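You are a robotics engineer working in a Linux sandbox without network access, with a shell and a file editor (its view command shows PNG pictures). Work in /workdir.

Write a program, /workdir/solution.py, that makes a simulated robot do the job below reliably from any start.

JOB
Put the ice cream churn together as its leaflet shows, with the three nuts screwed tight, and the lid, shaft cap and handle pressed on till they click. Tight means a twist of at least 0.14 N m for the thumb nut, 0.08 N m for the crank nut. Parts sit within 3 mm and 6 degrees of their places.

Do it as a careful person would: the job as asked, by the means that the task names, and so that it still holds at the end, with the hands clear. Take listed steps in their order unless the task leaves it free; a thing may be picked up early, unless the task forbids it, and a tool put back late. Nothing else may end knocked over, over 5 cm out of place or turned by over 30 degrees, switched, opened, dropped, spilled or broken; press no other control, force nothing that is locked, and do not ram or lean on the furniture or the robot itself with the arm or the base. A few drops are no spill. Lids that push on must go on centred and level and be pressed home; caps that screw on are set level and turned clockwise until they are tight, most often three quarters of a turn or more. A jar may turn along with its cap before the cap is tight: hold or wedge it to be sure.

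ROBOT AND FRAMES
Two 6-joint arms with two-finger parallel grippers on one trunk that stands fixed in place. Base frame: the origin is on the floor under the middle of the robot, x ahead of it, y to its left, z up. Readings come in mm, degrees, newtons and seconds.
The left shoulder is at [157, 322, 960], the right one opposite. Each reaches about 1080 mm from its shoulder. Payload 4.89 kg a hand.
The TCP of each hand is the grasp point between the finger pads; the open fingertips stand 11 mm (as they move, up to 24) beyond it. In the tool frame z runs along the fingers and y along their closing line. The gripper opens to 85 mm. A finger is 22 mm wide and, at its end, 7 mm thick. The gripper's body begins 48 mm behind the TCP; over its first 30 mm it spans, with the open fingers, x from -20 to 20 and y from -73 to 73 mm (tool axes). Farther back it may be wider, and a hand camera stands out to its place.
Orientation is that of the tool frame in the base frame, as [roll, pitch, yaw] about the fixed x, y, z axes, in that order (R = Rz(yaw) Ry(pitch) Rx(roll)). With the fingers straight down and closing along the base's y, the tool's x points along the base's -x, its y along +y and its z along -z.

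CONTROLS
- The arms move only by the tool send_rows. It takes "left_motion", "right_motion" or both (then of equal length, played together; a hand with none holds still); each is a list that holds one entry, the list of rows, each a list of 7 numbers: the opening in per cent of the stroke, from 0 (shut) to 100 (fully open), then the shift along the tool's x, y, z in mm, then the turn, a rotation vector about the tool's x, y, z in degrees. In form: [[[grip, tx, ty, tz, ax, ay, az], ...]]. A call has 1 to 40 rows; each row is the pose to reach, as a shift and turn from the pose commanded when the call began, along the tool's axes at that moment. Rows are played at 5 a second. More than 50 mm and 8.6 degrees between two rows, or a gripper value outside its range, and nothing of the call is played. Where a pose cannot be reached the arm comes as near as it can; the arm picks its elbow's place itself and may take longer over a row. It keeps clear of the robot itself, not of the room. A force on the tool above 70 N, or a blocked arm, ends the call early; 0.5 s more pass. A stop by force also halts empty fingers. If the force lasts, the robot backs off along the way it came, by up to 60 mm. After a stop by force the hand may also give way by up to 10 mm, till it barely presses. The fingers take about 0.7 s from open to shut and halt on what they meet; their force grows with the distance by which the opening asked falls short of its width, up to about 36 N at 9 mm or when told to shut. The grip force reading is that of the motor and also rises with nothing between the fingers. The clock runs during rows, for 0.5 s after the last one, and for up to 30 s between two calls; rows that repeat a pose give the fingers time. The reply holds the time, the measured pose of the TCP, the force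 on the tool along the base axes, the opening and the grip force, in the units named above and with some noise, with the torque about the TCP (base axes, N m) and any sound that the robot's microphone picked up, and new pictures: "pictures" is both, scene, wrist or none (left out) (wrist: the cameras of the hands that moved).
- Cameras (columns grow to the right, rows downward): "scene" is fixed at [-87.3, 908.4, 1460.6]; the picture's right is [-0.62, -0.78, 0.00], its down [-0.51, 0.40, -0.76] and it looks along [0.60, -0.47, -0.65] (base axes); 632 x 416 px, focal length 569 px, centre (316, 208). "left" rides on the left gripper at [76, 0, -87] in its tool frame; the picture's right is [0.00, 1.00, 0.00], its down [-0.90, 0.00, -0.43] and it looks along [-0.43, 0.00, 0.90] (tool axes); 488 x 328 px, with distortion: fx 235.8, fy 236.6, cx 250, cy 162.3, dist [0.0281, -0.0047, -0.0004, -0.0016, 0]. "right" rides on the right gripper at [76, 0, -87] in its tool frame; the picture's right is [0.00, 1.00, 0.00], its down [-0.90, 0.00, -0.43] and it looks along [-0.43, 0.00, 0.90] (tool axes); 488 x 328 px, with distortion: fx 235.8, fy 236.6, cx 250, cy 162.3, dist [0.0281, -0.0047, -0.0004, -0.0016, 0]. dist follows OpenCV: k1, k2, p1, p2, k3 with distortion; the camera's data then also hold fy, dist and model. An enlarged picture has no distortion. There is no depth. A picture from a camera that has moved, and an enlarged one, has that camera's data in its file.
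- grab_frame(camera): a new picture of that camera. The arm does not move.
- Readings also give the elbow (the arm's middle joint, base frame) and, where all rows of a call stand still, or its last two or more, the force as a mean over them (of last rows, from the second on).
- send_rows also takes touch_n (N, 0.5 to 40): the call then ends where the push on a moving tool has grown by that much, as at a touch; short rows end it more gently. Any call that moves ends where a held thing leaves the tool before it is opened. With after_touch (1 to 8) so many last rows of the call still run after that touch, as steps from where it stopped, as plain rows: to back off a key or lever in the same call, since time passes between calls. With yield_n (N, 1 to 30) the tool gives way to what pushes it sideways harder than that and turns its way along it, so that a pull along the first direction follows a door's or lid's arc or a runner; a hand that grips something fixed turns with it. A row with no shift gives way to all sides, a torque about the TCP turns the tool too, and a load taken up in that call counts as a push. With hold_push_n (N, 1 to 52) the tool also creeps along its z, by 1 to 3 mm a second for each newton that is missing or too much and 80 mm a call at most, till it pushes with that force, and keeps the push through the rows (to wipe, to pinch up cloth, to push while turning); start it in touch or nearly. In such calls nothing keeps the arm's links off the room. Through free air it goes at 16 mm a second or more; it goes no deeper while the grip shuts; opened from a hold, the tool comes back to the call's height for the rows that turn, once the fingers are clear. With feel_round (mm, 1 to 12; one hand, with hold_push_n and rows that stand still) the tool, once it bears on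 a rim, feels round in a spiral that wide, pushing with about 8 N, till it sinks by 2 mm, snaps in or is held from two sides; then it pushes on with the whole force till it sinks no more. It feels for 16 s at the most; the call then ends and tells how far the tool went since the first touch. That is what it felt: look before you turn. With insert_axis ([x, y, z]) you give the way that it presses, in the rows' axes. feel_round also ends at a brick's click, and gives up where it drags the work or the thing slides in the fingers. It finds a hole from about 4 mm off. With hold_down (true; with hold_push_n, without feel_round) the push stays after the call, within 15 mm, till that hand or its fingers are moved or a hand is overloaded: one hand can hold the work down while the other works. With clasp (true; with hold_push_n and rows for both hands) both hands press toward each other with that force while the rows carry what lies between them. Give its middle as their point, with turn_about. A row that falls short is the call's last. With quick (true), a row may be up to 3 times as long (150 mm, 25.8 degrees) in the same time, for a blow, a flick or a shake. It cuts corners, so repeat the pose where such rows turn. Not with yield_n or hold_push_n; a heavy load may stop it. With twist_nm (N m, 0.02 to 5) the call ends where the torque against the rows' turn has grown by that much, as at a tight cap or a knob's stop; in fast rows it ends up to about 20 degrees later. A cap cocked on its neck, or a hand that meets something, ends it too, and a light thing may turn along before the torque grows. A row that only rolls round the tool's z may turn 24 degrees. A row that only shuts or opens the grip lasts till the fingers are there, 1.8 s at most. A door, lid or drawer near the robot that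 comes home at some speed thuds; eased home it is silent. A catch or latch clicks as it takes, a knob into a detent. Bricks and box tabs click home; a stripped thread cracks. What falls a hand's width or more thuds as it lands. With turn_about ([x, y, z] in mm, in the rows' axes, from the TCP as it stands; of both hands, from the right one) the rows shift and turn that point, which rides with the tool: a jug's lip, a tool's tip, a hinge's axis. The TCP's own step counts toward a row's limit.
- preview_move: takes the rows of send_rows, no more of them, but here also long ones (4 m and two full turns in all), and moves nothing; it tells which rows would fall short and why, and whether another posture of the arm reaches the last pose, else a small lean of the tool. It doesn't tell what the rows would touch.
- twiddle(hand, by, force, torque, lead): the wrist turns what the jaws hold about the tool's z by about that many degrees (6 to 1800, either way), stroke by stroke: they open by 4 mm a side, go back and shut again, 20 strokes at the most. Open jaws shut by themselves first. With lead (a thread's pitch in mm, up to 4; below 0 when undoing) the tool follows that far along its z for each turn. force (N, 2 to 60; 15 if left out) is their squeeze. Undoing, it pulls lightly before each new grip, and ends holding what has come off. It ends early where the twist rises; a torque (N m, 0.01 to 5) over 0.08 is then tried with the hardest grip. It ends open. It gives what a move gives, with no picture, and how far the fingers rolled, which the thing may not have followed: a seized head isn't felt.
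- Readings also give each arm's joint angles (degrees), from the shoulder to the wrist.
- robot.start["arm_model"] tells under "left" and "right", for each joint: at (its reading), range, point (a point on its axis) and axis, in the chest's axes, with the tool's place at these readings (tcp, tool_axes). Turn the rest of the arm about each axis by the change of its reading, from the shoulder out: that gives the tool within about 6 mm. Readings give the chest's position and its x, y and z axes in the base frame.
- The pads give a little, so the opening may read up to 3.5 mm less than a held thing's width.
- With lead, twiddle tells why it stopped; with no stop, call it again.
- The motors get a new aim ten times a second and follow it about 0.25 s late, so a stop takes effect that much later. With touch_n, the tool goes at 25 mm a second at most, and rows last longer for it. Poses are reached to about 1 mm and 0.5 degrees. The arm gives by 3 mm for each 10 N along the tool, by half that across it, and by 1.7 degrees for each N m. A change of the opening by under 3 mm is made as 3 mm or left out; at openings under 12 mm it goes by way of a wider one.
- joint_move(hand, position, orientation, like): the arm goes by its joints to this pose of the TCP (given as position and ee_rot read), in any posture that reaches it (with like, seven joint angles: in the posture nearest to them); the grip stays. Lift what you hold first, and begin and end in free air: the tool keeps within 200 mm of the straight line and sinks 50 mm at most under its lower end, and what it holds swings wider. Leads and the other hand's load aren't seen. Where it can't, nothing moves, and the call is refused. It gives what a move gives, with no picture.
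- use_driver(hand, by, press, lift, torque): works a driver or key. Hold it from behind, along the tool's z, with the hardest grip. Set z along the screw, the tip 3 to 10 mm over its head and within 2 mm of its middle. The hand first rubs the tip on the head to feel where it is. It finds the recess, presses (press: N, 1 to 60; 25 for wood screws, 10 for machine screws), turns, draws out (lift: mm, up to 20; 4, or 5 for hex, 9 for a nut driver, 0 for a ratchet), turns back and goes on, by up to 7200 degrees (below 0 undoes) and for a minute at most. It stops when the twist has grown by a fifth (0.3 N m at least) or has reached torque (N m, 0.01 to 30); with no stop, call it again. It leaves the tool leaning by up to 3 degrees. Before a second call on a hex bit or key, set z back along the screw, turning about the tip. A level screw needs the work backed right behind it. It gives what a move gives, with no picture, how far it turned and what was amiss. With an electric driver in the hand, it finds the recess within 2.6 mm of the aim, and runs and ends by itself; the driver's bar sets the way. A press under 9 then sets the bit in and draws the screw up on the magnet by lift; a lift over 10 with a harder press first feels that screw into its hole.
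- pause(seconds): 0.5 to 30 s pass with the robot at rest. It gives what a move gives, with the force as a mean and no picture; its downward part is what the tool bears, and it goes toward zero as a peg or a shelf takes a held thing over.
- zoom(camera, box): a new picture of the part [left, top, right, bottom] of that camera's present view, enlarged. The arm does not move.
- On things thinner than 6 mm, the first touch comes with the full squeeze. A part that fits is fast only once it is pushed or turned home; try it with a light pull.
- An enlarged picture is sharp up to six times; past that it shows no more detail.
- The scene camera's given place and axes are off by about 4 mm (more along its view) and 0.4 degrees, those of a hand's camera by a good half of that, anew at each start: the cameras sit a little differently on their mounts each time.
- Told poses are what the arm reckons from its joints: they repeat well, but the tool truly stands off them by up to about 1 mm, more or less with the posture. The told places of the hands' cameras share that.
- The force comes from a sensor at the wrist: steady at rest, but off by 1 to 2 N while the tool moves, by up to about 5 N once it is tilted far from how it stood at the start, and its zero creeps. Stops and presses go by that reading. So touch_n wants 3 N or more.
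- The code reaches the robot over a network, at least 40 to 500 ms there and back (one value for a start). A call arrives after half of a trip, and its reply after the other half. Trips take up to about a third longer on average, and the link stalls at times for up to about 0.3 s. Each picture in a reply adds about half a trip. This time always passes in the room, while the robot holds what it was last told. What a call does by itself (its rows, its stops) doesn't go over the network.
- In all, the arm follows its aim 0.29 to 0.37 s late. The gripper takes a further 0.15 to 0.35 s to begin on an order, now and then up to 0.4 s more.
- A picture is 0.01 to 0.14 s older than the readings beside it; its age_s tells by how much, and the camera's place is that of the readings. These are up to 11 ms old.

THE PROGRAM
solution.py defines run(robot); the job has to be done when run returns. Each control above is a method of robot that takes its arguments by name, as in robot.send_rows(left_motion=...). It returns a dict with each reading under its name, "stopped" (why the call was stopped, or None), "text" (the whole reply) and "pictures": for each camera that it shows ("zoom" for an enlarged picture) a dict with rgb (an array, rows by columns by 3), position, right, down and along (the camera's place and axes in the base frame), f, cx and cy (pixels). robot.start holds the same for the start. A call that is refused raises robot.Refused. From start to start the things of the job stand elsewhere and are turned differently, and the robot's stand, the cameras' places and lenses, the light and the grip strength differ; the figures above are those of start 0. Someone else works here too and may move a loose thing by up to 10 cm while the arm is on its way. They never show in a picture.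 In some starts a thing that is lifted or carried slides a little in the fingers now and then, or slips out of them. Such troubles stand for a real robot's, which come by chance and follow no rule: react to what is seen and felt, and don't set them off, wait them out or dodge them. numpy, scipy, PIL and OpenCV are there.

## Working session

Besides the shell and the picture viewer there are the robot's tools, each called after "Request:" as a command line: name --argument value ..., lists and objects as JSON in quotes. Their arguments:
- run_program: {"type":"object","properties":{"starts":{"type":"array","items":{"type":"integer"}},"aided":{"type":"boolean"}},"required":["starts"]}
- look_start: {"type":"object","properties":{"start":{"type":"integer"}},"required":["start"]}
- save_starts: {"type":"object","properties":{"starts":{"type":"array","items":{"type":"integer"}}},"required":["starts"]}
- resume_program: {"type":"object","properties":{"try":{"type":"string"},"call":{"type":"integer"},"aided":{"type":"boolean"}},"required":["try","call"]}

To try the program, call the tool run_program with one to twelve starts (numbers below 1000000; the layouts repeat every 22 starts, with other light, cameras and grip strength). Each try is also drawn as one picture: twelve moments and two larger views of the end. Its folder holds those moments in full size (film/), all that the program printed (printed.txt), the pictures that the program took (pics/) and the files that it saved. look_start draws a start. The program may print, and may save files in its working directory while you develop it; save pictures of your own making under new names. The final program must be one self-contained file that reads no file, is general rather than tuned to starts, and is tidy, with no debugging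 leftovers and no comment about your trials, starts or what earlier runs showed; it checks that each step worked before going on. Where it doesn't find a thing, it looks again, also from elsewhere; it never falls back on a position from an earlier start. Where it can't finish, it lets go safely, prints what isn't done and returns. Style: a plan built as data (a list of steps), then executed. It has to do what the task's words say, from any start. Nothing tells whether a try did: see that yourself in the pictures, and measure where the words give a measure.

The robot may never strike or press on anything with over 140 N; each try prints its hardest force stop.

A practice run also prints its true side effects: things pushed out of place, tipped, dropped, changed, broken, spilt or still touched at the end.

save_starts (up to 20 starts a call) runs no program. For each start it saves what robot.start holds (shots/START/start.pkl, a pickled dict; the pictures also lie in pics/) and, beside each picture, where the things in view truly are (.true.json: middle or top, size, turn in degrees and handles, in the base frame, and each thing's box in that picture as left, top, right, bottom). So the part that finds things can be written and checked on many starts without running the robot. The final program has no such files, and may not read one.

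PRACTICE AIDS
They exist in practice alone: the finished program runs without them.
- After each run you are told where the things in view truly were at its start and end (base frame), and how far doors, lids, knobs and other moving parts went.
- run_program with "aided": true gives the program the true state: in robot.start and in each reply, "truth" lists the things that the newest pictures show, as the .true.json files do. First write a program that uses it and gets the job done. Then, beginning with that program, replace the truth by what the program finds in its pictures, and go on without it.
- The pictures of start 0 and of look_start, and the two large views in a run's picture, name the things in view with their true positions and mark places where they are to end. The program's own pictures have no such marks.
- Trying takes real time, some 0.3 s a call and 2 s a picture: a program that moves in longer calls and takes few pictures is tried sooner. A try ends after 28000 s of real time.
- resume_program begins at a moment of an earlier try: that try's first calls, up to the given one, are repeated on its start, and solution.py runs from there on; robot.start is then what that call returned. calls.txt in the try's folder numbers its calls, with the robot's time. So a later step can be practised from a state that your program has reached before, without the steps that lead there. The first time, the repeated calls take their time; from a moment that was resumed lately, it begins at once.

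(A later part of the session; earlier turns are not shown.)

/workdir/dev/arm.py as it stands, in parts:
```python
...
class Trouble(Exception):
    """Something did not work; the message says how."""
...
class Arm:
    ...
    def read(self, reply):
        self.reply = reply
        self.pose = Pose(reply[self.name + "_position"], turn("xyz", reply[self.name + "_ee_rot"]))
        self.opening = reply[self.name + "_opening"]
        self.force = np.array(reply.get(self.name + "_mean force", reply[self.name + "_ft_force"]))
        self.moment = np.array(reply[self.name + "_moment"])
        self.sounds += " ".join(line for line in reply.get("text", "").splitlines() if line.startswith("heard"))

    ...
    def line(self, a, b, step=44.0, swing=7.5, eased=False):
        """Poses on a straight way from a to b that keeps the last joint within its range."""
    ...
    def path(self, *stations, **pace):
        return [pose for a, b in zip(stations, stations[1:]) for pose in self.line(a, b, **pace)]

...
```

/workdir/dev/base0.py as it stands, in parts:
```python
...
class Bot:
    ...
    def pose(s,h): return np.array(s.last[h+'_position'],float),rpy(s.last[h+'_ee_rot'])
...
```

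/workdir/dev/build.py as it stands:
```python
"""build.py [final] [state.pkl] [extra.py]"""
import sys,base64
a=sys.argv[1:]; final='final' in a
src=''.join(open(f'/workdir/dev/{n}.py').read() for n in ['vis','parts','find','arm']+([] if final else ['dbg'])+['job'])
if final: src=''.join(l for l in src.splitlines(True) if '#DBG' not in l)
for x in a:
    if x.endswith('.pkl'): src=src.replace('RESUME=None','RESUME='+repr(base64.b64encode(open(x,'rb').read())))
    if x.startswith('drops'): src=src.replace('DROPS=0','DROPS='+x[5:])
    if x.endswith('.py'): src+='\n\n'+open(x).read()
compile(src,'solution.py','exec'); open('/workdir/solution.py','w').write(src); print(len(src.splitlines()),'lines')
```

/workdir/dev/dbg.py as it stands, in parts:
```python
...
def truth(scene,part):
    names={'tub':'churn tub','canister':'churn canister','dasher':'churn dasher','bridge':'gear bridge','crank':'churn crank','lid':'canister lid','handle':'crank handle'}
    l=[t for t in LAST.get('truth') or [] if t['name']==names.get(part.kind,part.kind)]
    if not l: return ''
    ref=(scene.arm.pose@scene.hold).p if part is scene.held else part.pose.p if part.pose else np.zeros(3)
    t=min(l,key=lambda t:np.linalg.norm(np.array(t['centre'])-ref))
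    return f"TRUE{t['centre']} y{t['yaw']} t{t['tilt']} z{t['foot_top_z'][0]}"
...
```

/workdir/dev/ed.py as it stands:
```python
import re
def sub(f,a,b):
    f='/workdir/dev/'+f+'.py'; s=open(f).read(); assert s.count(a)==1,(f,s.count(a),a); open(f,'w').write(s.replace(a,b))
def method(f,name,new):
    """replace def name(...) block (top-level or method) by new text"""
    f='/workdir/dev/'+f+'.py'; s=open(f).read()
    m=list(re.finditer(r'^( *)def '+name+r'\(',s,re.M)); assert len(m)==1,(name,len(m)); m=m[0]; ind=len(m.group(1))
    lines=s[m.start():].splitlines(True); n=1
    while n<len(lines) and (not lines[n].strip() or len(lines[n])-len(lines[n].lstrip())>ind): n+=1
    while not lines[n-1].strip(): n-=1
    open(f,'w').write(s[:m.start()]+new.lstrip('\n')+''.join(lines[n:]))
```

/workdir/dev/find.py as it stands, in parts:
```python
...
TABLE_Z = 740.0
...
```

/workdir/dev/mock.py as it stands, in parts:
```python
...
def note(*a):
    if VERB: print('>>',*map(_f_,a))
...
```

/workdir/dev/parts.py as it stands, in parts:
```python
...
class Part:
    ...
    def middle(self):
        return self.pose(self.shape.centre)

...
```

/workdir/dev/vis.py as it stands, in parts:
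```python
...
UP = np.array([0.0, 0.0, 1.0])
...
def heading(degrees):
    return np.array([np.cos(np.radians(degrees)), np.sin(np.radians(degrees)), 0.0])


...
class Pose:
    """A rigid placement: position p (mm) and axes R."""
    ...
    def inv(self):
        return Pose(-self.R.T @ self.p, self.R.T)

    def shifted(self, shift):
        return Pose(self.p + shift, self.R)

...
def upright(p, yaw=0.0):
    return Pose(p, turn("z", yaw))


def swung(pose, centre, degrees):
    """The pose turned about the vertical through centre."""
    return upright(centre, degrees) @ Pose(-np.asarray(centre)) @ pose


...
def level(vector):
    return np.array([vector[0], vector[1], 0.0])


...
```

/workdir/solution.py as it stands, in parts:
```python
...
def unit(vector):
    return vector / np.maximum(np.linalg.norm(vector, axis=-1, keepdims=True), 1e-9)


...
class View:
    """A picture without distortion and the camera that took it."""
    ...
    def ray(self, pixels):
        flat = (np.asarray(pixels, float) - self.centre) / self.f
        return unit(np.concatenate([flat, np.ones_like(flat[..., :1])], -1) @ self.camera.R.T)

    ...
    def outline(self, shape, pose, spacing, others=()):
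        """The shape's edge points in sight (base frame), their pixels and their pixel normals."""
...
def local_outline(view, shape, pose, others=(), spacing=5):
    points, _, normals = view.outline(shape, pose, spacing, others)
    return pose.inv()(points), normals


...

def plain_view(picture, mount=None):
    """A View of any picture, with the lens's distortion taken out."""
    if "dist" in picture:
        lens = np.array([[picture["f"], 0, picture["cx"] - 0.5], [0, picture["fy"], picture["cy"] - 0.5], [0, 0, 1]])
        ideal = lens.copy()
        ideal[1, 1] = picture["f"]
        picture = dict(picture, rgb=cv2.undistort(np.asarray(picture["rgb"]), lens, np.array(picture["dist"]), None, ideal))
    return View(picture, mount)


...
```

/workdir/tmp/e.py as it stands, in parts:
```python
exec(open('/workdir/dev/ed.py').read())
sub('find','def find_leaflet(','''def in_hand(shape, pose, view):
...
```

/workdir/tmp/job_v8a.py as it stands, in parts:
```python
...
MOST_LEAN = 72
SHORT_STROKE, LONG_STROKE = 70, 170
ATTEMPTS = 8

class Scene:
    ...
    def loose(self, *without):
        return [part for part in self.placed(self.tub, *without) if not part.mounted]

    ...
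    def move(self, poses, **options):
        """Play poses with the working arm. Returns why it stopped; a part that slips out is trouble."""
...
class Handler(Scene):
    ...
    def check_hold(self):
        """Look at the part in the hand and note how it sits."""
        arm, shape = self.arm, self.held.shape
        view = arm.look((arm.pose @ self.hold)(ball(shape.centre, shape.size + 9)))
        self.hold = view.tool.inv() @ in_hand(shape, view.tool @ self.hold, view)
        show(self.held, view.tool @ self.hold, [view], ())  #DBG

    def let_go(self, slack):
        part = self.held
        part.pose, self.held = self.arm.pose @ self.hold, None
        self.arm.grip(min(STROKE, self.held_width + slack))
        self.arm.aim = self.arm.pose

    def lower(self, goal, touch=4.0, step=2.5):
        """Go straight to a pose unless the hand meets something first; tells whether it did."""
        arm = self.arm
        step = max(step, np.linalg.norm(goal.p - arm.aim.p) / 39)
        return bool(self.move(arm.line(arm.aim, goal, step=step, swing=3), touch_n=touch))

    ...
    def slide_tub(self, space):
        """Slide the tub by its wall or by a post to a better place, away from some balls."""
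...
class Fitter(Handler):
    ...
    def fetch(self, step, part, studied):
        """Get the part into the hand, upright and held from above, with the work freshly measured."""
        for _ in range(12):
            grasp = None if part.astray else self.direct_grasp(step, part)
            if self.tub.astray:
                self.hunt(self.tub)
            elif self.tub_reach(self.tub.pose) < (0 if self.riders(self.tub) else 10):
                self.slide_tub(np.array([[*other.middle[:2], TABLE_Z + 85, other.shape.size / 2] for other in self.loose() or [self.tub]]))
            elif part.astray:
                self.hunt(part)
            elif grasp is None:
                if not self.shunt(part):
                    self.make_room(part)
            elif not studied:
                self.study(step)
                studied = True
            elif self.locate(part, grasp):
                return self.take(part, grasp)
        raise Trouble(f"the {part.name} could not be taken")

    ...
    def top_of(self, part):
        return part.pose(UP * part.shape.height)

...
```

```bash
cd /workdir; cat > tmp/e9.py <<'EOF'
exec(open('/workdir/dev/ed.py').read())
method('job','insert','''
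    def shortfall(self, step, seat):
        """How much higher the held part is than it stands on its seat."""
        return (self.arm.pose @ self.hold).p[2] - seat.p[2] - step.stand

    def insert(self, step, seat):
        """Lower the held part onto its seat, feeling about where it catches, and let it go there."""
        arm, part, home = self.arm, self.held, min(4.5, 0.55 * (step.entry - step.stand))
        mouth = (seat @ self.hold.inv()).shifted(UP * step.entry)
        if step.beside == "dasher":
            mouth = mouth.shifted(level(self.top_of(self.parts["dasher"]) - seat.p))
        for rise in (11, 4):
            self.move(arm.line(arm.aim, mouth.shifted(UP * rise), step=8, swing=5))
            arm.aim = arm.pose
        if step.entry > 15:
            self.lower(mouth.shifted(-5 * UP), step=1.5)
        spins = (0, 5, -5) if step.yaws not in (any_way, across_tub) else (0,)
        for k, (offset, spin) in enumerate(zip([0 * UP] * len(spins) + FEELING, cycle(spins))):
            down = (swung(seat, seat.p, spin) @ self.hold.inv()).shifted(offset + UP * (step.stand - 6))
            if k:
                self.move(arm.path(arm.aim, arm.aim.shifted(2 * UP), Pose([*down.p[:2], arm.aim.p[2] + 2], down.R)))
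            for touch in (4, 10):
                self.lower(down, touch)
                note("insert", step.part, k, touch, self.shortfall(step, seat), arm.force, truth(self, part))  #DBG
                if self.shortfall(step, seat) < -3.5 or abs(arm.opening - self.held_width) > 2.2:
                    part.upset = True
                    raise Trouble(f"the {part.name} has missed its seat")
                if self.shortfall(step, seat) < 1:
                    break
            if self.shortfall(step, seat) >= home and k % 6 == 0:
                self.check_hold()
            if self.shortfall(step, seat) < home:
                self.let_go(9)
                part.pose, part.mounted = upright(seat.p + UP * step.stand, part.pose.yaw), True
                return
        raise Trouble(f"the {part.name} does not go onto its seat")
''')
sub('job','''SHORT_STROKE, LONG_STROKE = 70, 170
''','''# Where to try next when a part catches on the mouth of its seat.
FEELING = [1.4 * heading(angle) for angle in range(0, 360, 60)] + [2.8 * heading(angle) for angle in range(20, 360, 40)]
SHORT_STROKE, LONG_STROKE = 70, 170
''')
sub('job','''                self.slide_tub(np.array([[*other.middle[:2], TABLE_Z + 85, other.shape.size / 2] for other in self.loose() or [self.tub]]))
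''','''                others = self.loose() or [self.tub]
                self.slide_tub(np.array([[*other.middle[:2], TABLE_Z + 85, other.shape.size / 2] for other in others]))
''')
EOF
python3 tmp/e9.py; sed -n 1,486p dev/vis.py
```

```text
"""Assembles the ice cream churn: finds each part with the hand camera, takes it, seats it and checks it."""
from functools import cache, cached_property, partial
from itertools import islice
from typing import NamedTuple

import cv2
import numpy as np
from scipy.ndimage import gaussian_filter
from scipy.spatial.transform import Rotation

UP = np.array([0.0, 0.0, 1.0])


def turn(axis, degrees):
    return Rotation.from_euler(axis, degrees, degrees=True).as_matrix()


def rotvec(matrix):
    return Rotation.from_matrix(matrix).as_rotvec(degrees=True)


def from_rotvec(degrees):
    return Rotation.from_rotvec(degrees, degrees=True).as_matrix()


def heading(degrees):
    return np.array([np.cos(np.radians(degrees)), np.sin(np.radians(degrees)), 0.0])


def bearing(vector):
    return float(np.degrees(np.arctan2(vector[1], vector[0])))


def wrap(degrees, period=360.0):
    return (degrees + period / 2) % period - period / 2


def unit(vector):
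    return vector / np.maximum(np.linalg.norm(vector, axis=-1, keepdims=True), 1e-9)


class Pose:
    """A rigid placement: position p (mm) and axes R."""

    def __init__(self, p=(0, 0, 0), R=None):
        self.p = np.array(p, float)
        self.R = np.eye(3) if R is None else np.array(R, float)

    def __matmul__(self, other):
        return Pose(self.p + self.R @ other.p, self.R @ other.R)

    def __call__(self, points):
        return np.asarray(points, float) @ self.R.T + self.p

    def inv(self):
        return Pose(-self.R.T @ self.p, self.R.T)

    def shifted(self, shift):
        return Pose(self.p + shift, self.R)

    @property
    def yaw(self):
        return bearing(self.R[:, 0])

    @property
    def tilt(self):
        return float(np.degrees(np.arccos(np.clip(self.R[2, 2], -1, 1))))


def upright(p, yaw=0.0):
    return Pose(p, turn("z", yaw))


def swung(pose, centre, degrees):
    """The pose turned about the vertical through centre."""
    return upright(centre, degrees) @ Pose(-np.asarray(centre)) @ pose


def blend(a, b, share):
    return Pose(a.p + (b.p - a.p) * share, from_rotvec(rotvec(b.R @ a.R.T) * share) @ a.R)


def apart(a, b):
    """The distance in mm and the angle in degrees between two poses."""
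    return np.linalg.norm(a.p - b.p), np.linalg.norm(rotvec(a.R @ b.R.T))


def level(vector):
    return np.array([vector[0], vector[1], 0.0])


def first_or_best(options, merit, enough):
    """The first option whose merit is enough, or else the best one; and its merit."""
    best = (None, -np.inf)
    for option in options:
        best = max(best, (option, merit(option)), key=lambda pair: pair[1])
        if best[1] >= enough:
            break
    return best


def ball(centre, radius):
    return np.asarray(centre) + radius * np.vstack([np.eye(3), -np.eye(3)])


# ---------------------------------------------------------------- shapes

class Solid:
    """A cone frustum (outline None) or tapered prism along z; a hole if hollow."""

    def __init__(self, z0, z1, r0, r1=None, outline=None, at=(0, 0), hollow=False):
        self.z0, self.z1, self.r0, self.r1 = z0, z1, r0, r0 if r1 is None else r1
        self.at, self.hollow, self.outline = np.array(at, float), hollow, outline
        self.reach = max(self.r0, self.r1)
        if outline is not None:
            angles = np.arctan2(outline[:, 1], outline[:, 0])
            self.outline, self.angles = outline[np.argsort(angles)], np.sort(angles)
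            sides = np.roll(self.outline, -1, 0) - self.outline
            self.normals = unit(np.c_[sides[:, 1], -sides[:, 0]])
            self.offsets = (self.normals * self.outline).sum(1)
            self.reach *= np.linalg.norm(outline, axis=1).max()

    def holds(self, points, margin):
        """Which points lie deeper than margin inside."""
        x, y, z = points[:, 0] - self.at[0], points[:, 1] - self.at[1], points[:, 2]
        reach = self.reach - margin
        inside = (z > self.z0 + margin) & (z < self.z1 - margin) & (x * x + y * y < reach * reach)
        near = np.flatnonzero(inside)
        x, y = x[near], y[near]
        size = self.r0 + (self.r1 - self.r0) * (z[near] - self.z0) / (self.z1 - self.z0)
        if self.outline is None:
            inside[near] = np.hypot(x, y) < size - margin
        else:
            side = np.searchsorted(self.angles, np.arctan2(y, x)) - 1
            out = self.normals[side, 0] * x + self.normals[side, 1] * y
            inside[near] = out < self.offsets[side] * size - margin
        return inside

    def corners(self):
        """Points whose convex hull is close to the solid's."""
        ring = self.outline if self.outline is not None else np.array([heading(a)[:2] for a in range(0, 360, 20)])
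        return np.vstack([np.c_[self.at + ring * r, np.full(len(ring), z)]
                          for z, r in ((self.z0, self.r0), (self.z1, self.r1))])

    def edges(self, eye, pitch):
        """Points and tangents on the edges and on the outline as seen from eye."""
        centre = np.append(self.at, 0.0)
        lines, points, tangents = [], [], []
        if self.outline is None:
            for z, r in ((self.z0, self.r0), (self.z1, self.r1)):
                a = np.linspace(0, 2 * np.pi, max(12, int(2 * np.pi * r / pitch)), endpoint=False)
                points.append(centre + np.c_[r * np.cos(a), r * np.sin(a), np.full(len(a), z)])
                tangents.append(np.c_[-np.sin(a), np.cos(a), np.zeros(len(a))])
            to_eye = eye - centre
            slope = (self.r1 - self.r0) / (self.z1 - self.z0)
            cosine = (self.r0 + slope * (to_eye[2] - self.z0)) / max(np.hypot(*to_eye[:2]), 1e-6)
            if abs(cosine) < 0.98 and not self.hollow:
                for sign in (-1, 1):
                    out = heading(bearing(to_eye) + sign * np.degrees(np.arccos(cosine)))
                    lines.append((out * self.r0 + UP * self.z0, out * self.r1 + UP * self.z1))
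        else:
            low, high = (np.c_[self.outline * r, np.full(len(self.outline), z)]
                         for z, r in ((self.z0, self.r0), (self.z1, self.r1)))
            lines = [*zip(low, np.roll(low, -1, 0)), *zip(high, np.roll(high, -1, 0)), *zip(low, high)]
        for a, b in lines:
            length = np.linalg.norm(b - a)
            count = int(length / pitch + 0.5)
            if count:
                points.append(centre + a + np.outer((np.arange(count) + 0.5) / count, b - a))
                tangents.append(np.tile((b - a) / length, (count, 1)))
        return points, tangents


def hexagon(phase=0.0):
    """Corners of a hexagon that is 1 across its flats."""
    return np.array([heading(phase + 60 * k)[:2] for k in range(6)]) / np.sqrt(3)


def block(x0, x1, half_y, z0, z1, yaw=0.0):
    half_x, spin = (x1 - x0) / 2, turn("z", yaw)[:2, :2]
    corners = np.array([[1, 1], [-1, 1], [-1, -1], [1, -1]]) * [half_x, half_y]
    return Solid(z0, z1, 1.0, outline=corners @ spin.T, at=spin @ [x0 + half_x, 0])


def cogs(count, flank):
    """Outline of a gear from its tooth flank, given as (radius, half width) pairs."""
    tooth = np.array([(r, -w) for r, w in flank] + [(r, w) for r, w in flank[::-1]])
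    return np.vstack([tooth @ turn("z", 360 * k / count)[:2, :2].T for k in range(count)])


def lathe(*profile, at=(0, 0)):
    """Frusta through the (height, radius) pairs."""
    return [Solid(z0, z1, r0, r1, at=at) for (z0, r0), (z1, r1) in zip(profile, profile[1:]) if z1 > z0]


class Shape:
    """Solids and holes, applied in their order. period is the turn about z that repeats it."""

    def __init__(self, solids, period=0.0):
        self.solids, self.period = solids, period
        self.hulls = [solid.corners() for solid in solids if not solid.hollow]
        self.corners = np.vstack(self.hulls)
        self.height = self.corners[:, 2].max()
        self.centre = (self.corners.min(0) + self.corners.max(0)) / 2 * [period == 360, period == 360, 1]
        self.size = np.linalg.norm(self.corners - self.centre, axis=1).max()

    def holds(self, points, margin=0.15):
        inside = np.zeros(len(points), bool)
        for solid in self.solids:
            if solid.hollow:
                inside &= ~solid.holds(points, -margin)
            else:
                inside |= solid.holds(points, margin) | (
                    solid.holds(points + UP * 2 * margin, margin) & self.under(solid, points, margin))
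        return inside

    @cached_property
    def bulk(self):
        """Evenly spread points of its material."""
        pitch = self.size / 25
        axes = [np.arange(low + pitch / 2, high, pitch) for low, high in zip(self.corners.min(0), self.corners.max(0))]
        grid = np.stack(np.meshgrid(*axes), -1).reshape(-1, 3)
        return grid[self.holds(grid)]

    @cached_property
    def balls(self):
        """Balls without size that stand for it in checks for room."""
        points = np.vstack([self.corners[::len(self.corners) // 150 + 1], self.bulk[::len(self.bulk) // 80 + 1]])
        return np.c_[points, np.zeros(len(points))]

    def under(self, solid, points, margin):
        return points[:, 2] > solid.z0 - margin * (1 if solid.z0 > 0 else -1)

    def hides(self, points, eye):
        """Which points this shape covers from eye (all in the shape's frame)."""
        rays = unit(eye - points)
        middle = ((self.centre - points) * rays).sum(1)
        miss = ((self.centre - points) ** 2).sum(1) - middle ** 2
        half = np.sqrt(np.maximum(self.size ** 2 - miss, 0))
        near, far = np.maximum(middle - half, 0.5), middle + half
        hidden = np.zeros(len(points), bool)
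        crossing = np.flatnonzero(far > near)
        if len(crossing):
            steps = np.linspace(0, 1, 60) ** 1.3
            reach = near[crossing, None] + (far - near)[crossing, None] * steps
            probes = points[crossing, None] + rays[crossing, None] * reach[..., None]
            hidden[crossing] = self.holds(probes.reshape(-1, 3)).reshape(reach.shape).any(1)
        return hidden

    def edges(self, eye, pitch):
        found = [solid.edges(eye, pitch) for solid in self.solids]
        points = np.vstack([p for part, _ in found for p in part])
        tangents = np.vstack([t for _, part in found for t in part])
        _, keep = np.unique(np.round(points * 4), axis=0, return_index=True)
        points, tangents = points[keep], tangents[keep]
        seen = self.holds(points, -0.3) & ~self.hides(points, eye)
        return points[seen], tangents[seen]


# ---------------------------------------------------------------- pictures

class View:
    """A picture without distortion and the camera that took it."""

    def __init__(self, picture, mount=None):
        self.rgb = np.asarray(picture["rgb"])
        self.f, self.centre = picture["f"], np.array([picture["cx"], picture["cy"]]) - 0.5
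        axes = np.array([picture["right"], picture["down"], picture["along"]]).T
        self.told = Pose(picture["position"], Rotation.from_matrix(axes).as_matrix())
        self.camera = self.told @ (mount or Pose())
        self.height, self.width = self.rgb.shape[:2]
        self.tone = np.log(cv2.GaussianBlur(self.rgb.astype(np.float32), (0, 0), 0.9) + 14)
        self.blockers = []
        self.maps = {}

    def project(self, points):
        local = (points - self.camera.p) @ self.camera.R
        return self.centre + self.f * local[..., :2] / np.maximum(local[..., 2:], 1.0)

    def ray(self, pixels):
        flat = (np.asarray(pixels, float) - self.centre) / self.f
        return unit(np.concatenate([flat, np.ones_like(flat[..., :1])], -1) @ self.camera.R.T)

    def scale(self, point):
        """mm per pixel at a point."""
        return max((point - self.camera.p) @ self.camera.R[:, 2], 1.0) / self.f

    def within(self, pixels, border=2):
        return ((pixels >= border) & (pixels <= np.array([self.width, self.height]) - 1 - border)).all(-1)

    def sample(self, image, pixels):
        pixels = pixels.astype(np.float32)
        return cv2.remap(image, pixels[..., 0], pixels[..., 1], cv2.INTER_LINEAR, borderMode=cv2.BORDER_REPLICATE)

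    def outline(self, shape, pose, spacing, others=()):
        """The shape's edge points in sight (base frame), their pixels and their pixel normals."""
        eye = self.camera.p
        points, tangents = shape.edges(pose.inv()(eye), spacing * self.scale(pose(shape.centre)))
        points, tangents = pose(points), tangents @ pose.R.T
        pixels = self.project(points)
        along = self.project(points + tangents * 0.1) - pixels
        keep = self.within(pixels) & (np.linalg.norm(along, axis=1) * self.scale(pose.p) > 0.03)
        for other, place in (*self.blockers, *others):
            back = place.inv()
            keep[keep] = ~other.hides(back(points[keep]), back(eye))
        along = unit(along[keep])
        return points[keep], pixels[keep], np.c_[-along[:, 1], along[:, 0]]

    def cover(self, shape, pose):
        """A mask of the pixels that the shape covers."""
        mask = np.zeros((self.height, self.width), np.uint8)
        for hull in shape.hulls:
            pixels = np.clip(self.project(pose(hull)), -2000, 2000)
            cv2.fillConvexPoly(mask, cv2.convexHull(np.rint(pixels * 8).astype(np.int32)), 1, shift=3)
        return mask

    def edge_offsets(self, pixels, normals, span):
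        """For each point the offset along its normal of the likeliest edge, and that edge's strength."""
        steps = np.arange(-span - 2, span + 3.0)
        line = pixels[:, None] + normals[:, None] * steps[None, :, None]
        beside = normals[:, None, ::-1] * [1.5, -1.5]
        tone = sum(self.sample(self.tone, line + k * beside) for k in (-1, 0, 1)) / 3
        slope = np.linalg.norm(tone[:, 2:] - tone[:, :-2], axis=2)
        before, here, after = slope[:, :-2], slope[:, 1:-1], slope[:, 2:]
        peaks = np.where((here >= before) & (here > after), here / (here + EDGE), 0)
        best = np.argmax(peaks * np.exp(-(steps[2:-2] / span) ** 2), axis=1)
        rows = np.arange(len(best))
        a, b, c = before[rows, best], here[rows, best], after[rows, best]
        offsets = steps[2:-2][best] + np.clip(0.5 * (a - c) / np.minimum(a - 2 * b + c, -1e-6), -1, 1)
        return offsets, np.clip(2.5 * peaks[rows, best] - 0.6, 0, 1)

    def edge_maps(self, blur):
        """Edge strength for 8 directions of the normal, spread by blur pixels."""
        if blur not in self.maps:
            gx, gy = (cv2.Sobel(self.tone, cv2.CV_32F, *order, scale=0.25) for order in ((1, 0), (0, 1)))
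            xx, xy, yy = (gx * gx).sum(2), (gx * gy).sum(2), (gy * gy).sum(2)
            full = np.sqrt(xx + yy) + 1e-6
            crisp = np.maximum(full - 0.8 * cv2.GaussianBlur(full, (0, 0), 3), 0)
            strength = np.clip(2.5 * crisp / (crisp + 0.5 * EDGE) - 0.6, 0, 1)
            disc = cv2.getStructuringElement(cv2.MORPH_ELLIPSE, (2 * blur + 1, 2 * blur + 1))
            maps = []
            for angle in np.arange(8) * np.pi / 8:
                c, s = np.cos(angle), np.sin(angle)
                share = (xx * c * c + 2 * xy * c * s + yy * s * s) / full ** 2
                wide = cv2.dilate((strength * share ** 4).astype(np.float32), disc)
                maps.append(cv2.GaussianBlur(wide, (0, 0), 0.5 * blur + 0.3))
            maps = np.array(maps)
            self.maps[blur] = maps - 0.5 * maps.mean(0)
        return self.maps[blur]

    def edge_match(self, pixels, normals, blur):
        """How strong an edge with the given normal lies within blur of each pixel."""
        bins = np.round(np.arctan2(normals[:, 1], normals[:, 0]) * 8 / np.pi).astype(int) % 8
        spots = np.clip(np.rint(pixels).astype(int), 0, [self.width - 1, self.height - 1])
        return self.edge_maps(blur)[bins, spots[..., 1], spots[..., 0]]


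EDGE = 0.12


def edge_terms(view, shape, pose, outline, span):
    """Weighted normal equations of one view: rows for the shape's pose and for the camera's."""
    points = pose(outline[0])
    pixels, normals = view.project(points), outline[1]
    offsets, strength = view.edge_offsets(pixels, normals, span)
    local = (points - view.camera.p) @ view.camera.R
    slope = np.c_[normals, -(normals * local[:, :2]).sum(1) / local[:, 2]] * view.f / local[:, 2:]
    world = slope @ view.camera.R.T
    by_pose = np.c_[world, np.radians(np.cross(points - pose.p, world))]
    by_camera = -np.c_[slope, np.radians(np.cross(local, slope))]
    weights = strength / (1 + (offsets / (0.3 * span + 0.2)) ** 2) ** 2
    return by_pose, by_camera, offsets, weights, strength


def local_outline(view, shape, pose, others=(), spacing=5):
    points, _, normals = view.outline(shape, pose, spacing, others)
    return pose.inv()(points), normals


def nudged(pose, step):
    return Pose(pose.p + step[:3], from_rotvec(step[3:]) @ pose.R)


def fit(shape, pose, views, spread, others=(), spans=(6, 4, 2), axes=np.eye(3), prior=None):
    """Draw the shape onto the edges in the views. spread: how far it may go (3 mm, 3 degrees) along axes.

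    Returns the pose and the share of its edges that the pictures confirm."""
    prior = prior or pose
    both = np.kron(np.eye(2), axes)
    stiffness = both @ np.diag(1 / np.square(np.array(spread, float))) @ both.T
    quality = 0.0
    for span in spans:
        outlines = [(view, local_outline(view, shape, pose, others)) for view in views]
        outlines = [(view, outline) for view, outline in outlines if len(outline[0]) > 8]
        if not outlines:
            return pose, 0.0
        for _ in range(4):
            hessian = stiffness.copy()
            gradient = stiffness @ np.r_[prior.p - pose.p, rotvec(prior.R @ pose.R.T)]
            matches = []
            for view, outline in outlines:
                rows, _, offsets, weights, strength = edge_terms(view, shape, pose, outline, span)
                hessian += (rows.T * weights) @ rows * 0.25
                gradient += (rows.T * weights) @ offsets * 0.25
                matches.append(strength * (np.abs(offsets) < 1.3))
            pose = nudged(pose, np.linalg.solve(hessian, gradient))
            quality = float(np.concatenate(matches).mean())
    return pose, quality


def preference(shape, a, b, views, others):
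    """Above 0 if, of the edges that tell two poses apart, the pictures confirm those of a rather than those of b."""
    total, count = 0.0, 20
    for view in views:
        outlines = [view.outline(shape, pose, 3, others)[1:] for pose in (a, b)]
        for sign, (pixels, normals), (rival, _) in zip((1, -1), outlines, outlines[::-1]):
            own = np.linalg.norm(pixels[:, None] - rival, axis=2).min(1, initial=np.inf) > 2.6
            if own.any():
                offsets, strength = view.edge_offsets(pixels[own], normals[own], 2)
                total, count = total + sign * (strength * (np.abs(offsets) < 1.3) - 0.4).sum(), count + own.sum()
    return total / count


def search(shape, poses, views, shifts, step, others=()):
    """The best of the poses under any of the shifts, by how many edges it meets."""
    best = (-1.0, poses[0])
    for pose in poses:
        total, count = np.zeros(len(shifts)), 0
        for view in views:
            scale = view.scale(pose(shape.centre))
            blur = int(np.clip(round(0.5 * step / scale), 1, 6))
            points, _, normals = view.outline(shape, pose, max(3, shape.size / scale / 12), others)
            if len(points) < 6:
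                continue
            total += view.edge_match(view.project(points[None] + shifts[:, None]), normals, blur).sum(1)
            count += len(points)
        if count and total.max() / count > best[0]:
            best = (total.max() / count, pose.shifted(shifts[np.argmax(total)]))
    return best[1], best[0]


def best_turn(shape, pose, views, limit, others=()):
    """The pose turned about its own axis, by up to limit degrees, so that the edges that show the turn are met best."""
    def score(angle):
        turned, total, count = pose @ Pose(R=turn("z", angle)), 0.0, 20
        for view in views:
            points, pixels, normals = view.outline(shape, turned, 4, others)
            motion = view.project(points + 0.01 * np.cross(turned.R[:, 2], points - turned.p)) - pixels
            telling = np.abs((unit(motion) * normals).sum(1)) > 0.4
            total += view.edge_match(pixels[telling], normals[telling], 2).sum()
            count += telling.sum()
        return total / count
    step = min(2.5, np.degrees(1.4 / np.linalg.norm(shape.corners[:, :2], axis=1).max()))
    return pose @ Pose(R=turn("z", max(sorted(np.arange(-(limit // step), limit // step + 1) * step, key=abs), key=score)))


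def disc_of(radius, step, axes=np.eye(3)):
    line = np.arange(-int(radius / step), int(radius / step) + 1) * step
    grid = np.array([(x, y) for x in line for y in line if np.hypot(x, y) <= radius])
    return grid @ axes[:, :2].T


def calibrate(shape, pose, views):
    """How the camera sits on its mount, from views of one upright thing. Returns the mount and the thing's pose."""
    mount, start, shifts = Pose(), pose, []
    for view in views:
        view.camera = view.told
        seen, _ = search(shape, [pose], [view], disc_of(10, 1), 1.5)
        shifts.append(pose.p - fit(shape, seen, [view], (5, 5, 3, 0.01, 0.01, 3))[0].p)
    shifts = np.array(shifts)
    stiffness = 1 / np.square(np.r_[2.5, 2.5, 2.5, 0.3, 0.3, 0.3, 9, 9, 0.1, 0.01, 0.01, 5, np.full(shifts.size, 0.15)])
    for span in (4, 4, 3, 3, 2, 2):
        hessian = np.diag(stiffness)
        gradient = -stiffness * np.r_[mount.p, rotvec(mount.R), pose.p - start.p, rotvec(pose.R @ start.R.T), shifts.ravel()]
        for k, view in enumerate(views):
            view.camera = (view.told @ mount).shifted(shifts[k])
            by_pose, by_camera, offsets, weights, _ = edge_terms(view, shape, pose, local_outline(view, shape, pose), span)
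            rows, own = np.c_[by_camera, by_pose, -by_pose[:, :3]], np.r_[0:12, 12 + 3 * k:15 + 3 * k]
            hessian[np.ix_(own, own)] += (rows.T * weights) @ rows * 0.25
            gradient[own] += (rows.T * weights) @ offsets * 0.25
        step = np.linalg.solve(hessian, gradient)
        mount, pose = mount @ Pose(step[:3], from_rotvec(step[3:6])), nudged(pose, step[6:12])
        shifts = shifts + step[12:].reshape(-1, 3)
    for view in views:
        view.camera = view.told @ mount
    return mount, pose, float(np.abs(shifts).max())
```

```bash
cd /workdir; python3 - <<'EOF'
exec(open('/workdir/dev/ed.py').read())
sub('vis','from itertools import islice','from itertools import cycle, islice')
EOF
cat > dev/lint.py <<'EOF'
import ast,re,collections
src=''.join(open(f'/workdir/dev/{n}.py').read() for n in ['vis','parts','find','arm','job'])
src=''.join(l for l in src.splitlines(True) if '#DBG' not in l)
tree=ast.parse(src); words=collections.Counter()
for n in ast.walk(tree):
    if isinstance(n,ast.Name) and isinstance(n.ctx,ast.Load): words[n.id]+=1
    if isinstance(n,ast.Attribute) and isinstance(n.ctx,ast.Load): words[n.attr]+=1
    if isinstance(n,ast.keyword): words['kw:'+str(n.arg)]+=1
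for n in ast.walk(tree):
    if isinstance(n,(ast.FunctionDef,ast.ClassDef)) and not words[n.name] and not n.name.startswith('__'): print('unused def',n.name)
    if isinstance(n,ast.Attribute) and isinstance(n.ctx,ast.Store) and not words[n.attr]: print('unused attr',n.attr)
    if isinstance(n,ast.alias) and not words[n.asname or n.name]: print('unused import',n.name)
    if isinstance(n,ast.FunctionDef):
        loads={x.id for x in ast.walk(n) if isinstance(x,ast.Name) and isinstance(x.ctx,ast.Load)}
        stores={x.id for x in ast.walk(n) if isinstance(x,ast.Name) and isinstance(x.ctx,ast.Store)}|{a.arg for a in n.args.args}
        if stores-loads-{'_','self'}: print('unused local',n.name,stores-loads-{'_','self'})
for n in tree.body:
    if isinstance(n,ast.Assign):
        for x in ast.walk(n.targets[0]):
            if isinstance(x,ast.Name) and not words[x.id]: print('unused const',x.id)
# defaults never overridden
calls=collections.defaultdict(list)
for n in ast.walk(tree):
    if isinstance(n,ast.Call): calls[n.func.id if isinstance(n.func,ast.Name) else getattr(n.func,'attr','')].append(n)
for n in ast.walk(tree):
    if isinstance(n,ast.FunctionDef) and not n.name.startswith('__'):
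        a=[x.arg for x in n.args.args if x.arg!='self']
        for i,name in list(enumerate(a))[len(a)-len(n.args.defaults):]:
            if not any(len(c.args)>i or any(k.arg in(name,None) for k in c.keywords) or any(isinstance(x,ast.Starred) for x in c.args) for c in calls[n.name]): print('default never given',n.name,name)
L=src.splitlines(); print(len(L),'lines; over 120:',sum(len(l)>120 for l in L),'over 130:',sum(len(l)>130 for l in L),'max',max(map(len,L)))
EOF
python3 dev/lint.py; cat tmp/m1.txt tmp/m2.txt | cut -c1-150
```

```text
unused local edge_terms {'shape'}
unused local any_way {'parts'}
unused def ray
unused def press
unused local press {'step'}
unused def screw
default never given local_outline spacing
default never given fit prior
default never given plain_view mount
2305 lines; over 120: 51 over 130: 5 max 137
0 OK t771 calls353 pics152 carry8211 high1731 rise2321 cpu63 ['first thumb nut/30', 'sw135', 'up1:second thumb nut:0s', 'sw330', 'sw330', 'handle/42']
11 OK t810 calls371 pics160 carry8863 high1639 rise2472 cpu79 ['dasher/20', 'sw130', 'sw330', 'up1:large gear:5s', 'shaft cap/10', 'sw330', 'handle/2'
```

```bash
cd /workdir; grep -n "\.ray(\|prior=\|plain_view(.*,\|edge_terms" dev/*.py | cut -c1-140; python3 - <<'EOF'
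exec(open('/workdir/dev/ed.py').read())
sub('vis','''    def ray(self, pixels):
        flat = (np.asarray(pixels, float) - self.centre) / self.f
        return unit(np.concatenate([flat, np.ones_like(flat[..., :1])], -1) @ self.camera.R.T)

''','')
sub('vis','def edge_terms(view, shape, pose, outline, span):','def edge_terms(view, pose, outline, span):')
sub('vis','edge_terms(view, shape, pose, outline, span)','edge_terms(view, pose, outline, span)')
sub('vis','edge_terms(view, shape, pose, local_outline','edge_terms(view, pose, local_outline')
sub('vis','''def local_outline(view, shape, pose, others=(), spacing=5):
    points, _, normals = view.outline(shape, pose, spacing, others)''','''def local_outline(view, shape, pose, others=()):
    points, _, normals = view.outline(shape, pose, 5, others)''')
sub('vis',', axes=np.eye(3), prior=None):',', axes=np.eye(3)):')
sub('vis','''    prior = prior or pose
    both = np.kron(np.eye(2), axes)''','''    prior, both = pose, np.kron(np.eye(2), axes)''')
sub('find','def plain_view(picture, mount=None):','def plain_view(picture):')
sub('find','    return View(picture, mount)','    return View(picture)')
sub('vis','''EDGE = 0.12


def edge_terms''','''def edge_terms''')
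sub('vis','''# ---------------------------------------------------------------- pictures

''','''# ---------------------------------------------------------------- pictures

EDGE = 0.12  # the step in tone of an edge of middling strength


''')
EOF
python3 dev/build.py final >/dev/null; awk 'length>120{print NR": "length}' solution.py | wc -l; awk 'length>126{print NR": "$0}' solution.py; python3 dev/build.py
```

```text
dev/find.py:12:def plain_view(picture, mount=None):
dev/t_table.py:6:    V=[plain_view(d['pictures'][c]) for c in ('scene','left','right')]
dev/tools.py:8:    p=json.load(open(path[:-4]+'.json')); p['rgb']=np.array(Image.open(path).convert('RGB')); v=plain_view(p,mount); v.tool=v
dev/vis.py:361:def edge_terms(view, shape, pose, outline, span):
dev/vis.py:384:def fit(shape, pose, views, spread, others=(), spans=(6, 4, 2), axes=np.eye(3), prior=None):
dev/vis.py:402:                rows, _, offsets, weights, strength = edge_terms(view, shape, pose, outline, span)
dev/vis.py:477:            by_pose, by_camera, offsets, weights, _ = edge_terms(view, shape, pose, local_outline(view, shape, pose), span)
50
535: COUNTERSINKS = {"thumb nut": Shape([Solid(0, 0.01, 4.95)]), "large gear": Shape([Solid(0, 0.01, 10.6, outline=hexagon(30))], 60)}
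801:             best = max(best, examine(part, part.rests[0], place, views, hue, others, riders, shape), key=lambda found: found[1])
964:     between = [(0, y, fingertip(width) - 11, 11) for y in np.linspace(-width / 2, width / 2, 7) * max(0, 1 - 8 / max(width, 1))]
1077:         return min(clearance(boxes, np.array([carried(hand, pose) for pose in poses]) + grown), clearance(boxes, links + grown))
1229: CLOSE_STATIONS = [(yaw, [(100, 170), (100, 230), (60, 280), (90, 330), (20, 340)]) for yaw in (100, 0, -100, -160, 50, -50, 160)]
1273:         return (BRIDGED_TUB, self.things(part, bridge)) if part is self.tub and bridge.mounted else (part.shape, self.things(part))
1328:                 yield [pose, pose.shifted(shift + UP * min(25, top.p[2] - pose.p[2])), self.raised(top.shifted(shift), height)]
1431:         self.hue, self.leaflet = table_hue(views, self.table), find_leaflet(views, self.table @ LEAFLET_ON_TABLE, (51, 120), 3)[0]
1577:             hovers = (self.overhead(point + UP * rise + home * pull) for rise, pull in ((0, 0), (15, 0), (30, 0), (30, 30), (50, 70)))
1704:                     rated.append((min(clearance(boxes, balls), 35) - pull * np.linalg.norm(level(spot - near)) - (x < -220) * 8, spot))
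1853:         boxes, work = self.obstacles(tub, *riders)[1:], [one for part in (tub, *riders) for one in boxes_of(part.shape, part.pose)]
1877:             way, room = first_or_best(options, lambda way: min(way[0], self.grasp_room(tub, place, way[1], self.riders(tub))), 8)
1897:             space = np.vstack([*(carried(hand_balls(grasp.gape), pose) for pose in poses[::2]), *self.arm.links(poses[::4])[1]])
2081:             arm.play(arm.path(arm.aim, arm.aim.shifted(UP * max(0, top.p[2] + 8 - arm.aim.p[2])), top.shifted(8 * UP), step=12))
2127:         tool = Pose(axis + UP * (part.grip.height + fingertip(part.grip.width) - part.grip.depth), tool_axes(arm.aim.yaw + 180))
2246:             ways = [[swung(Pose(top, tool_axes(crank.pose.yaw + flip)), axis, angle) for angle in angles] for flip in (0, 180)]
2267:         helper.play(helper.path(helper.aim, Pose([330, -700, 1150], tool_axes(-30)), PARKED, step=100, swing=20, eased=True), quick=True)
2417 lines
```

```bash
cd /workdir; sleep 560; cat tmp/m1.txt tmp/m2.txt | cut -c1-60
```

```text
0 OK t771 calls353 pics152 carry8211 high1731 rise2321 cpu63
1 OK t778 calls363 pics156 carry8478 high1553 rise2363 cpu78
2 OK t776 calls355 pics152 carry9245 high2185 rise2541 cpu64
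3 OK t729 calls341 pics148 carry7454 high1618 rise2394 cpu10
4 OK t754 calls351 pics152 carry8076 high1633 rise2443 cpu96
5 OK t816 calls364 pics156 carry10969 high1983 rise2598 cpu8
6 OK t728 calls340 pics148 carry7146 high1759 rise2258 cpu74
7 OK t819 calls372 pics160 carry9643 high1769 rise2540 cpu77
11 OK t810 calls371 pics160 carry8863 high1639 rise2472 cpu7
12 OK t796 calls363 pics156 carry9422 high1653 rise2491 cpu7
13 OK t781 calls366 pics159 carry7169 high1648 rise2314 cpu6
14 OK t769 calls353 pics152 carry8535 high1783 rise2430 cpu9
15 OK t854 calls392 pics170 carry10448 high1700 rise2534 cpu
16 OK t740 calls348 pics152 carry6959 high1586 rise2239 cpu6
17 OK t766 calls344 pics148 carry7722 high1838 rise2341 cpu7
18 OK t785 calls363 pics156 carry8879 high1694 rise2417 cpu6
19 OK t757 calls350 pics152 carry7990 high1712 rise2327 cpu5
```

```bash
cd /workdir; sed -i 's/v=plain_view(p,mount);/v=plain_view(p); v.camera=v.told@(mount or Pose());/' dev/tools.py; for f in vis parts find arm job; do awk -v f=$f 'length>120 && !/#DBG/{s=$0; sub(/^ */,"",s); print f":"NR":"length-length(s)": "s}' dev/$f.py; done
```

```text
vis:449:4: return pose @ Pose(R=turn("z", max(sorted(np.arange(-(limit // step), limit // step + 1) * step, key=abs), key=score)))
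vis:469:8: gradient = -stiffness * np.r_[mount.p, rotvec(mount.R), pose.p - start.p, rotvec(pose.R @ start.R.T), shifts.ravel()]
parts:33:4: return Shape([Solid(0, 13.9, 14), block(11.5, 60, 6.9, 0, 8), Solid(0, 13.9, 15.6, outline=hexagon(30), hollow=True),
parts:54:0: COUNTERSINKS = {"thumb nut": Shape([Solid(0, 0.01, 4.95)]), "large gear": Shape([Solid(0, 0.01, 10.6, outline=hexagon(30))], 60)}
parts:95:4: "tub": [Grip(92, 8, 8, (60, 90, 120, 240, 270, 300), aside=58.5), *[Grip(108, 5, 15.8, along=x) for x in (-76, 76)]],
parts:104:4: "crank": [Grip(8, 5.5, 26, (60, 120, 240, 300), shy=5), Grip(4.4, 3, 13.8, (90, 270), 32), Grip(20, 4, 8, along=66)],
find:18:8: picture = dict(picture, rgb=cv2.undistort(np.asarray(picture["rgb"]), lens, np.array(picture["dist"]), None, ideal))
find:119:4: grid = table(np.stack([x, y, np.full_like(x, min(corners[:, 2].min() + 0.5 * extent[2], corners[:, 2].mean()))], -1))
find:155:4: return max(np.sqrt(quality * colour_match(part, pose, views, hue, others)), (quality - 0.1) * (part.kind == "canister"))
find:186:12: best = max(best, examine(part, part.rests[0], place, views, hue, others, riders, shape), key=lambda found: found[1])
find:228:4: lying = [upright([*middle[:2], TABLE_Z], yaw) @ rest for rest in part.rests for yaw in turns_of(part, rest, 1.5 * step)
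find:291:4: shifts = np.array([(x, y, 0.0) for x in range(-reach[0], reach[0] + 1, 3) for y in range(-reach[1], reach[1] + 1, 3)])
arm:58:4: between = [(0, y, fingertip(width) - 11, 11) for y in np.linspace(-width / 2, width / 2, 7) * max(0, 1 - 8 / max(width, 1))]
arm:151:8: elbow = self.base + line * along[:, None] + np.cross(line, left) * np.sqrt(self.UPPER ** 2 - along ** 2)[:, None]
arm:171:8: return min(clearance(boxes, np.array([carried(hand, pose) for pose in poses]) + grown), clearance(boxes, links + grown))
job:68:0: OWN_BODY = [box(Pose(), (-40, 170), (-540, 540), (700, 820)), box(Pose([60, -420, 0]), (0, 0), (0, 0), (800, 1060), 100),
job:78:0: CLOSE_STATIONS = [(yaw, [(100, 170), (100, 230), (60, 280), (90, 330), (20, 340)]) for yaw in (100, 0, -100, -160, 50, -50, 160)]
job:102:8: self.misses = []  # the grasps tried since a part was last taken: where the part seemed to be, and the tool's pose
job:122:8: return (BRIDGED_TUB, self.things(part, bridge)) if part is self.tub and bridge.mounted else (part.shape, self.things(part))
job:127:17: box(self.table, (-30, 900), (365, 1200), (-30, 175)), box(self.leaflet, (0, 100), (-213, 213), (0, 308))]
job:177:16: yield [pose, pose.shifted(shift + UP * min(25, top.p[2] - pose.p[2])), self.raised(top.shifted(shift), height)]
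job:182:12: for height, bending in (*(CARRY_WAYS if self.held else ()), *((height, False) for height in TRANSIT_HEIGHTS)):
job:183:16: up, down = (next((way for way in climbs(end, height) if clear(way, margin)), None) for end in (start, goal))
job:280:8: self.hue, self.leaflet = table_hue(views, self.table), find_leaflet(views, self.table @ LEAFLET_ON_TABLE, (51, 120), 3)[0]
job:300:8: pose, score = find_part(part, self.subject(part)[0], views, self.table, self.hue, self.things(part, *riders), riders)
job:338:8: """Look for a part that is not where it was thought to be: nearby first, then from all over, then from lower down."""
job:353:16: middles = [pose(part.shape.centre) for pose in guesses(part, views, self.table, self.hue, self.things())]
job:363:12: if len(tried) < limit and all(np.linalg.norm(middle - other) > 0.5 * part.shape.size + 5 for other in tried):
job:413:8: turning, pivot = min(turning, shape.period / 2) if standing else turning, part.pose.p if part.mounted else part.middle
job:437:12: hovers = (self.overhead(point + UP * rise + home * pull) for rise, pull in ((0, 0), (15, 0), (30, 0), (30, 30), (50, 70)))
job:472:8: tips = [[x, side * (width / 2 + 7), fingertip(width)] for width in widths for x in (-11, 11) for side in (-1, 1)]
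job:528:4: """How to let go of a part so that it ends nearest to upright: the cost of that, its stance, and whether it stays so."""
job:564:20: rated.append((min(clearance(boxes, balls), 35) - pull * np.linalg.norm(level(spot - near)) - (x < -220) * 8, spot))
job:568:8: """A free place where the part, held so, can be left in this stance, if lying with its top toward the arm; or None."""
job:586:8: hover, _ = first_or_best((before @ grasp.tool @ Pose([0, 0, -back]) for back in (55, 70, 85, 100)), self.free, 2)
job:620:8: if arm.play(arm.path(arm.aim, approach(goal)[1], goal, step=5, swing=5), touch_n=5) and apart(arm.pose, goal)[0] > 2:
job:687:8: """The like for getting a part out of a tight place as it lies: with the fingers less open and off its middle."""
job:718:8: boxes, work = self.obstacles(tub, *riders)[1:], [one for part in (tub, *riders) for one in boxes_of(part.shape, part.pose)]
job:726:12: return -200 < x < 0 and abs(y) < 250 and self.tub_reach(pose) > 18 and min(swept) >= min(4, rim_gap(tub.pose.p))
job:742:12: way, room = first_or_best(options, lambda way: min(way[0], self.grasp_room(tub, place, way[1], self.riders(tub))), 8)
job:762:12: space = np.vstack([*(carried(hand_balls(grasp.gape), pose) for pose in poses[::2]), *self.arm.links(poses[::4])[1]])
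job:814:16: best = max(best, (merit + self.best_seat(step, grasp.tool.inv(), roll)[1], grasp), key=lambda pair: pair[0])
job:818:8: """Measure a mounted part again, which may have turned. A crank that is not near its place is sought all round."""
job:832:8: views = self.inspect(mouth + UP * 30, np.vstack([ball(mouth, 30)] + [ball(part.middle, 36) for part in near[-1:]]))
job:871:8: ring = [tub.pose.p + reach * heading(way) for reach in (95, 115, 135, 160, 190, 230) for way in range(0, 360, 15)]
job:949:12: arm.play(arm.path(arm.aim, arm.aim.shifted(UP * max(0, top.p[2] + 8 - arm.aim.p[2])), top.shifted(8 * UP), step=12))
job:957:16: arm.play(arm.line(arm.aim, arm.aim.shifted(-UP * max(0.5, GIVE * (force + zero - arm.force[2]))), step=2))
job:997:8: tool = Pose(axis + UP * (part.grip.height + fingertip(part.grip.width) - part.grip.depth), tool_axes(arm.aim.yaw + 180))
job:1121:12: ways = [[swung(Pose(top, tool_axes(crank.pose.yaw + flip)), axis, angle) for angle in angles] for flip in (0, 180)]
job:1142:8: helper.play(helper.path(helper.aim, Pose([330, -700, 1150], tool_axes(-30)), PARKED, step=100, swing=20, eased=True), quick=True)
```

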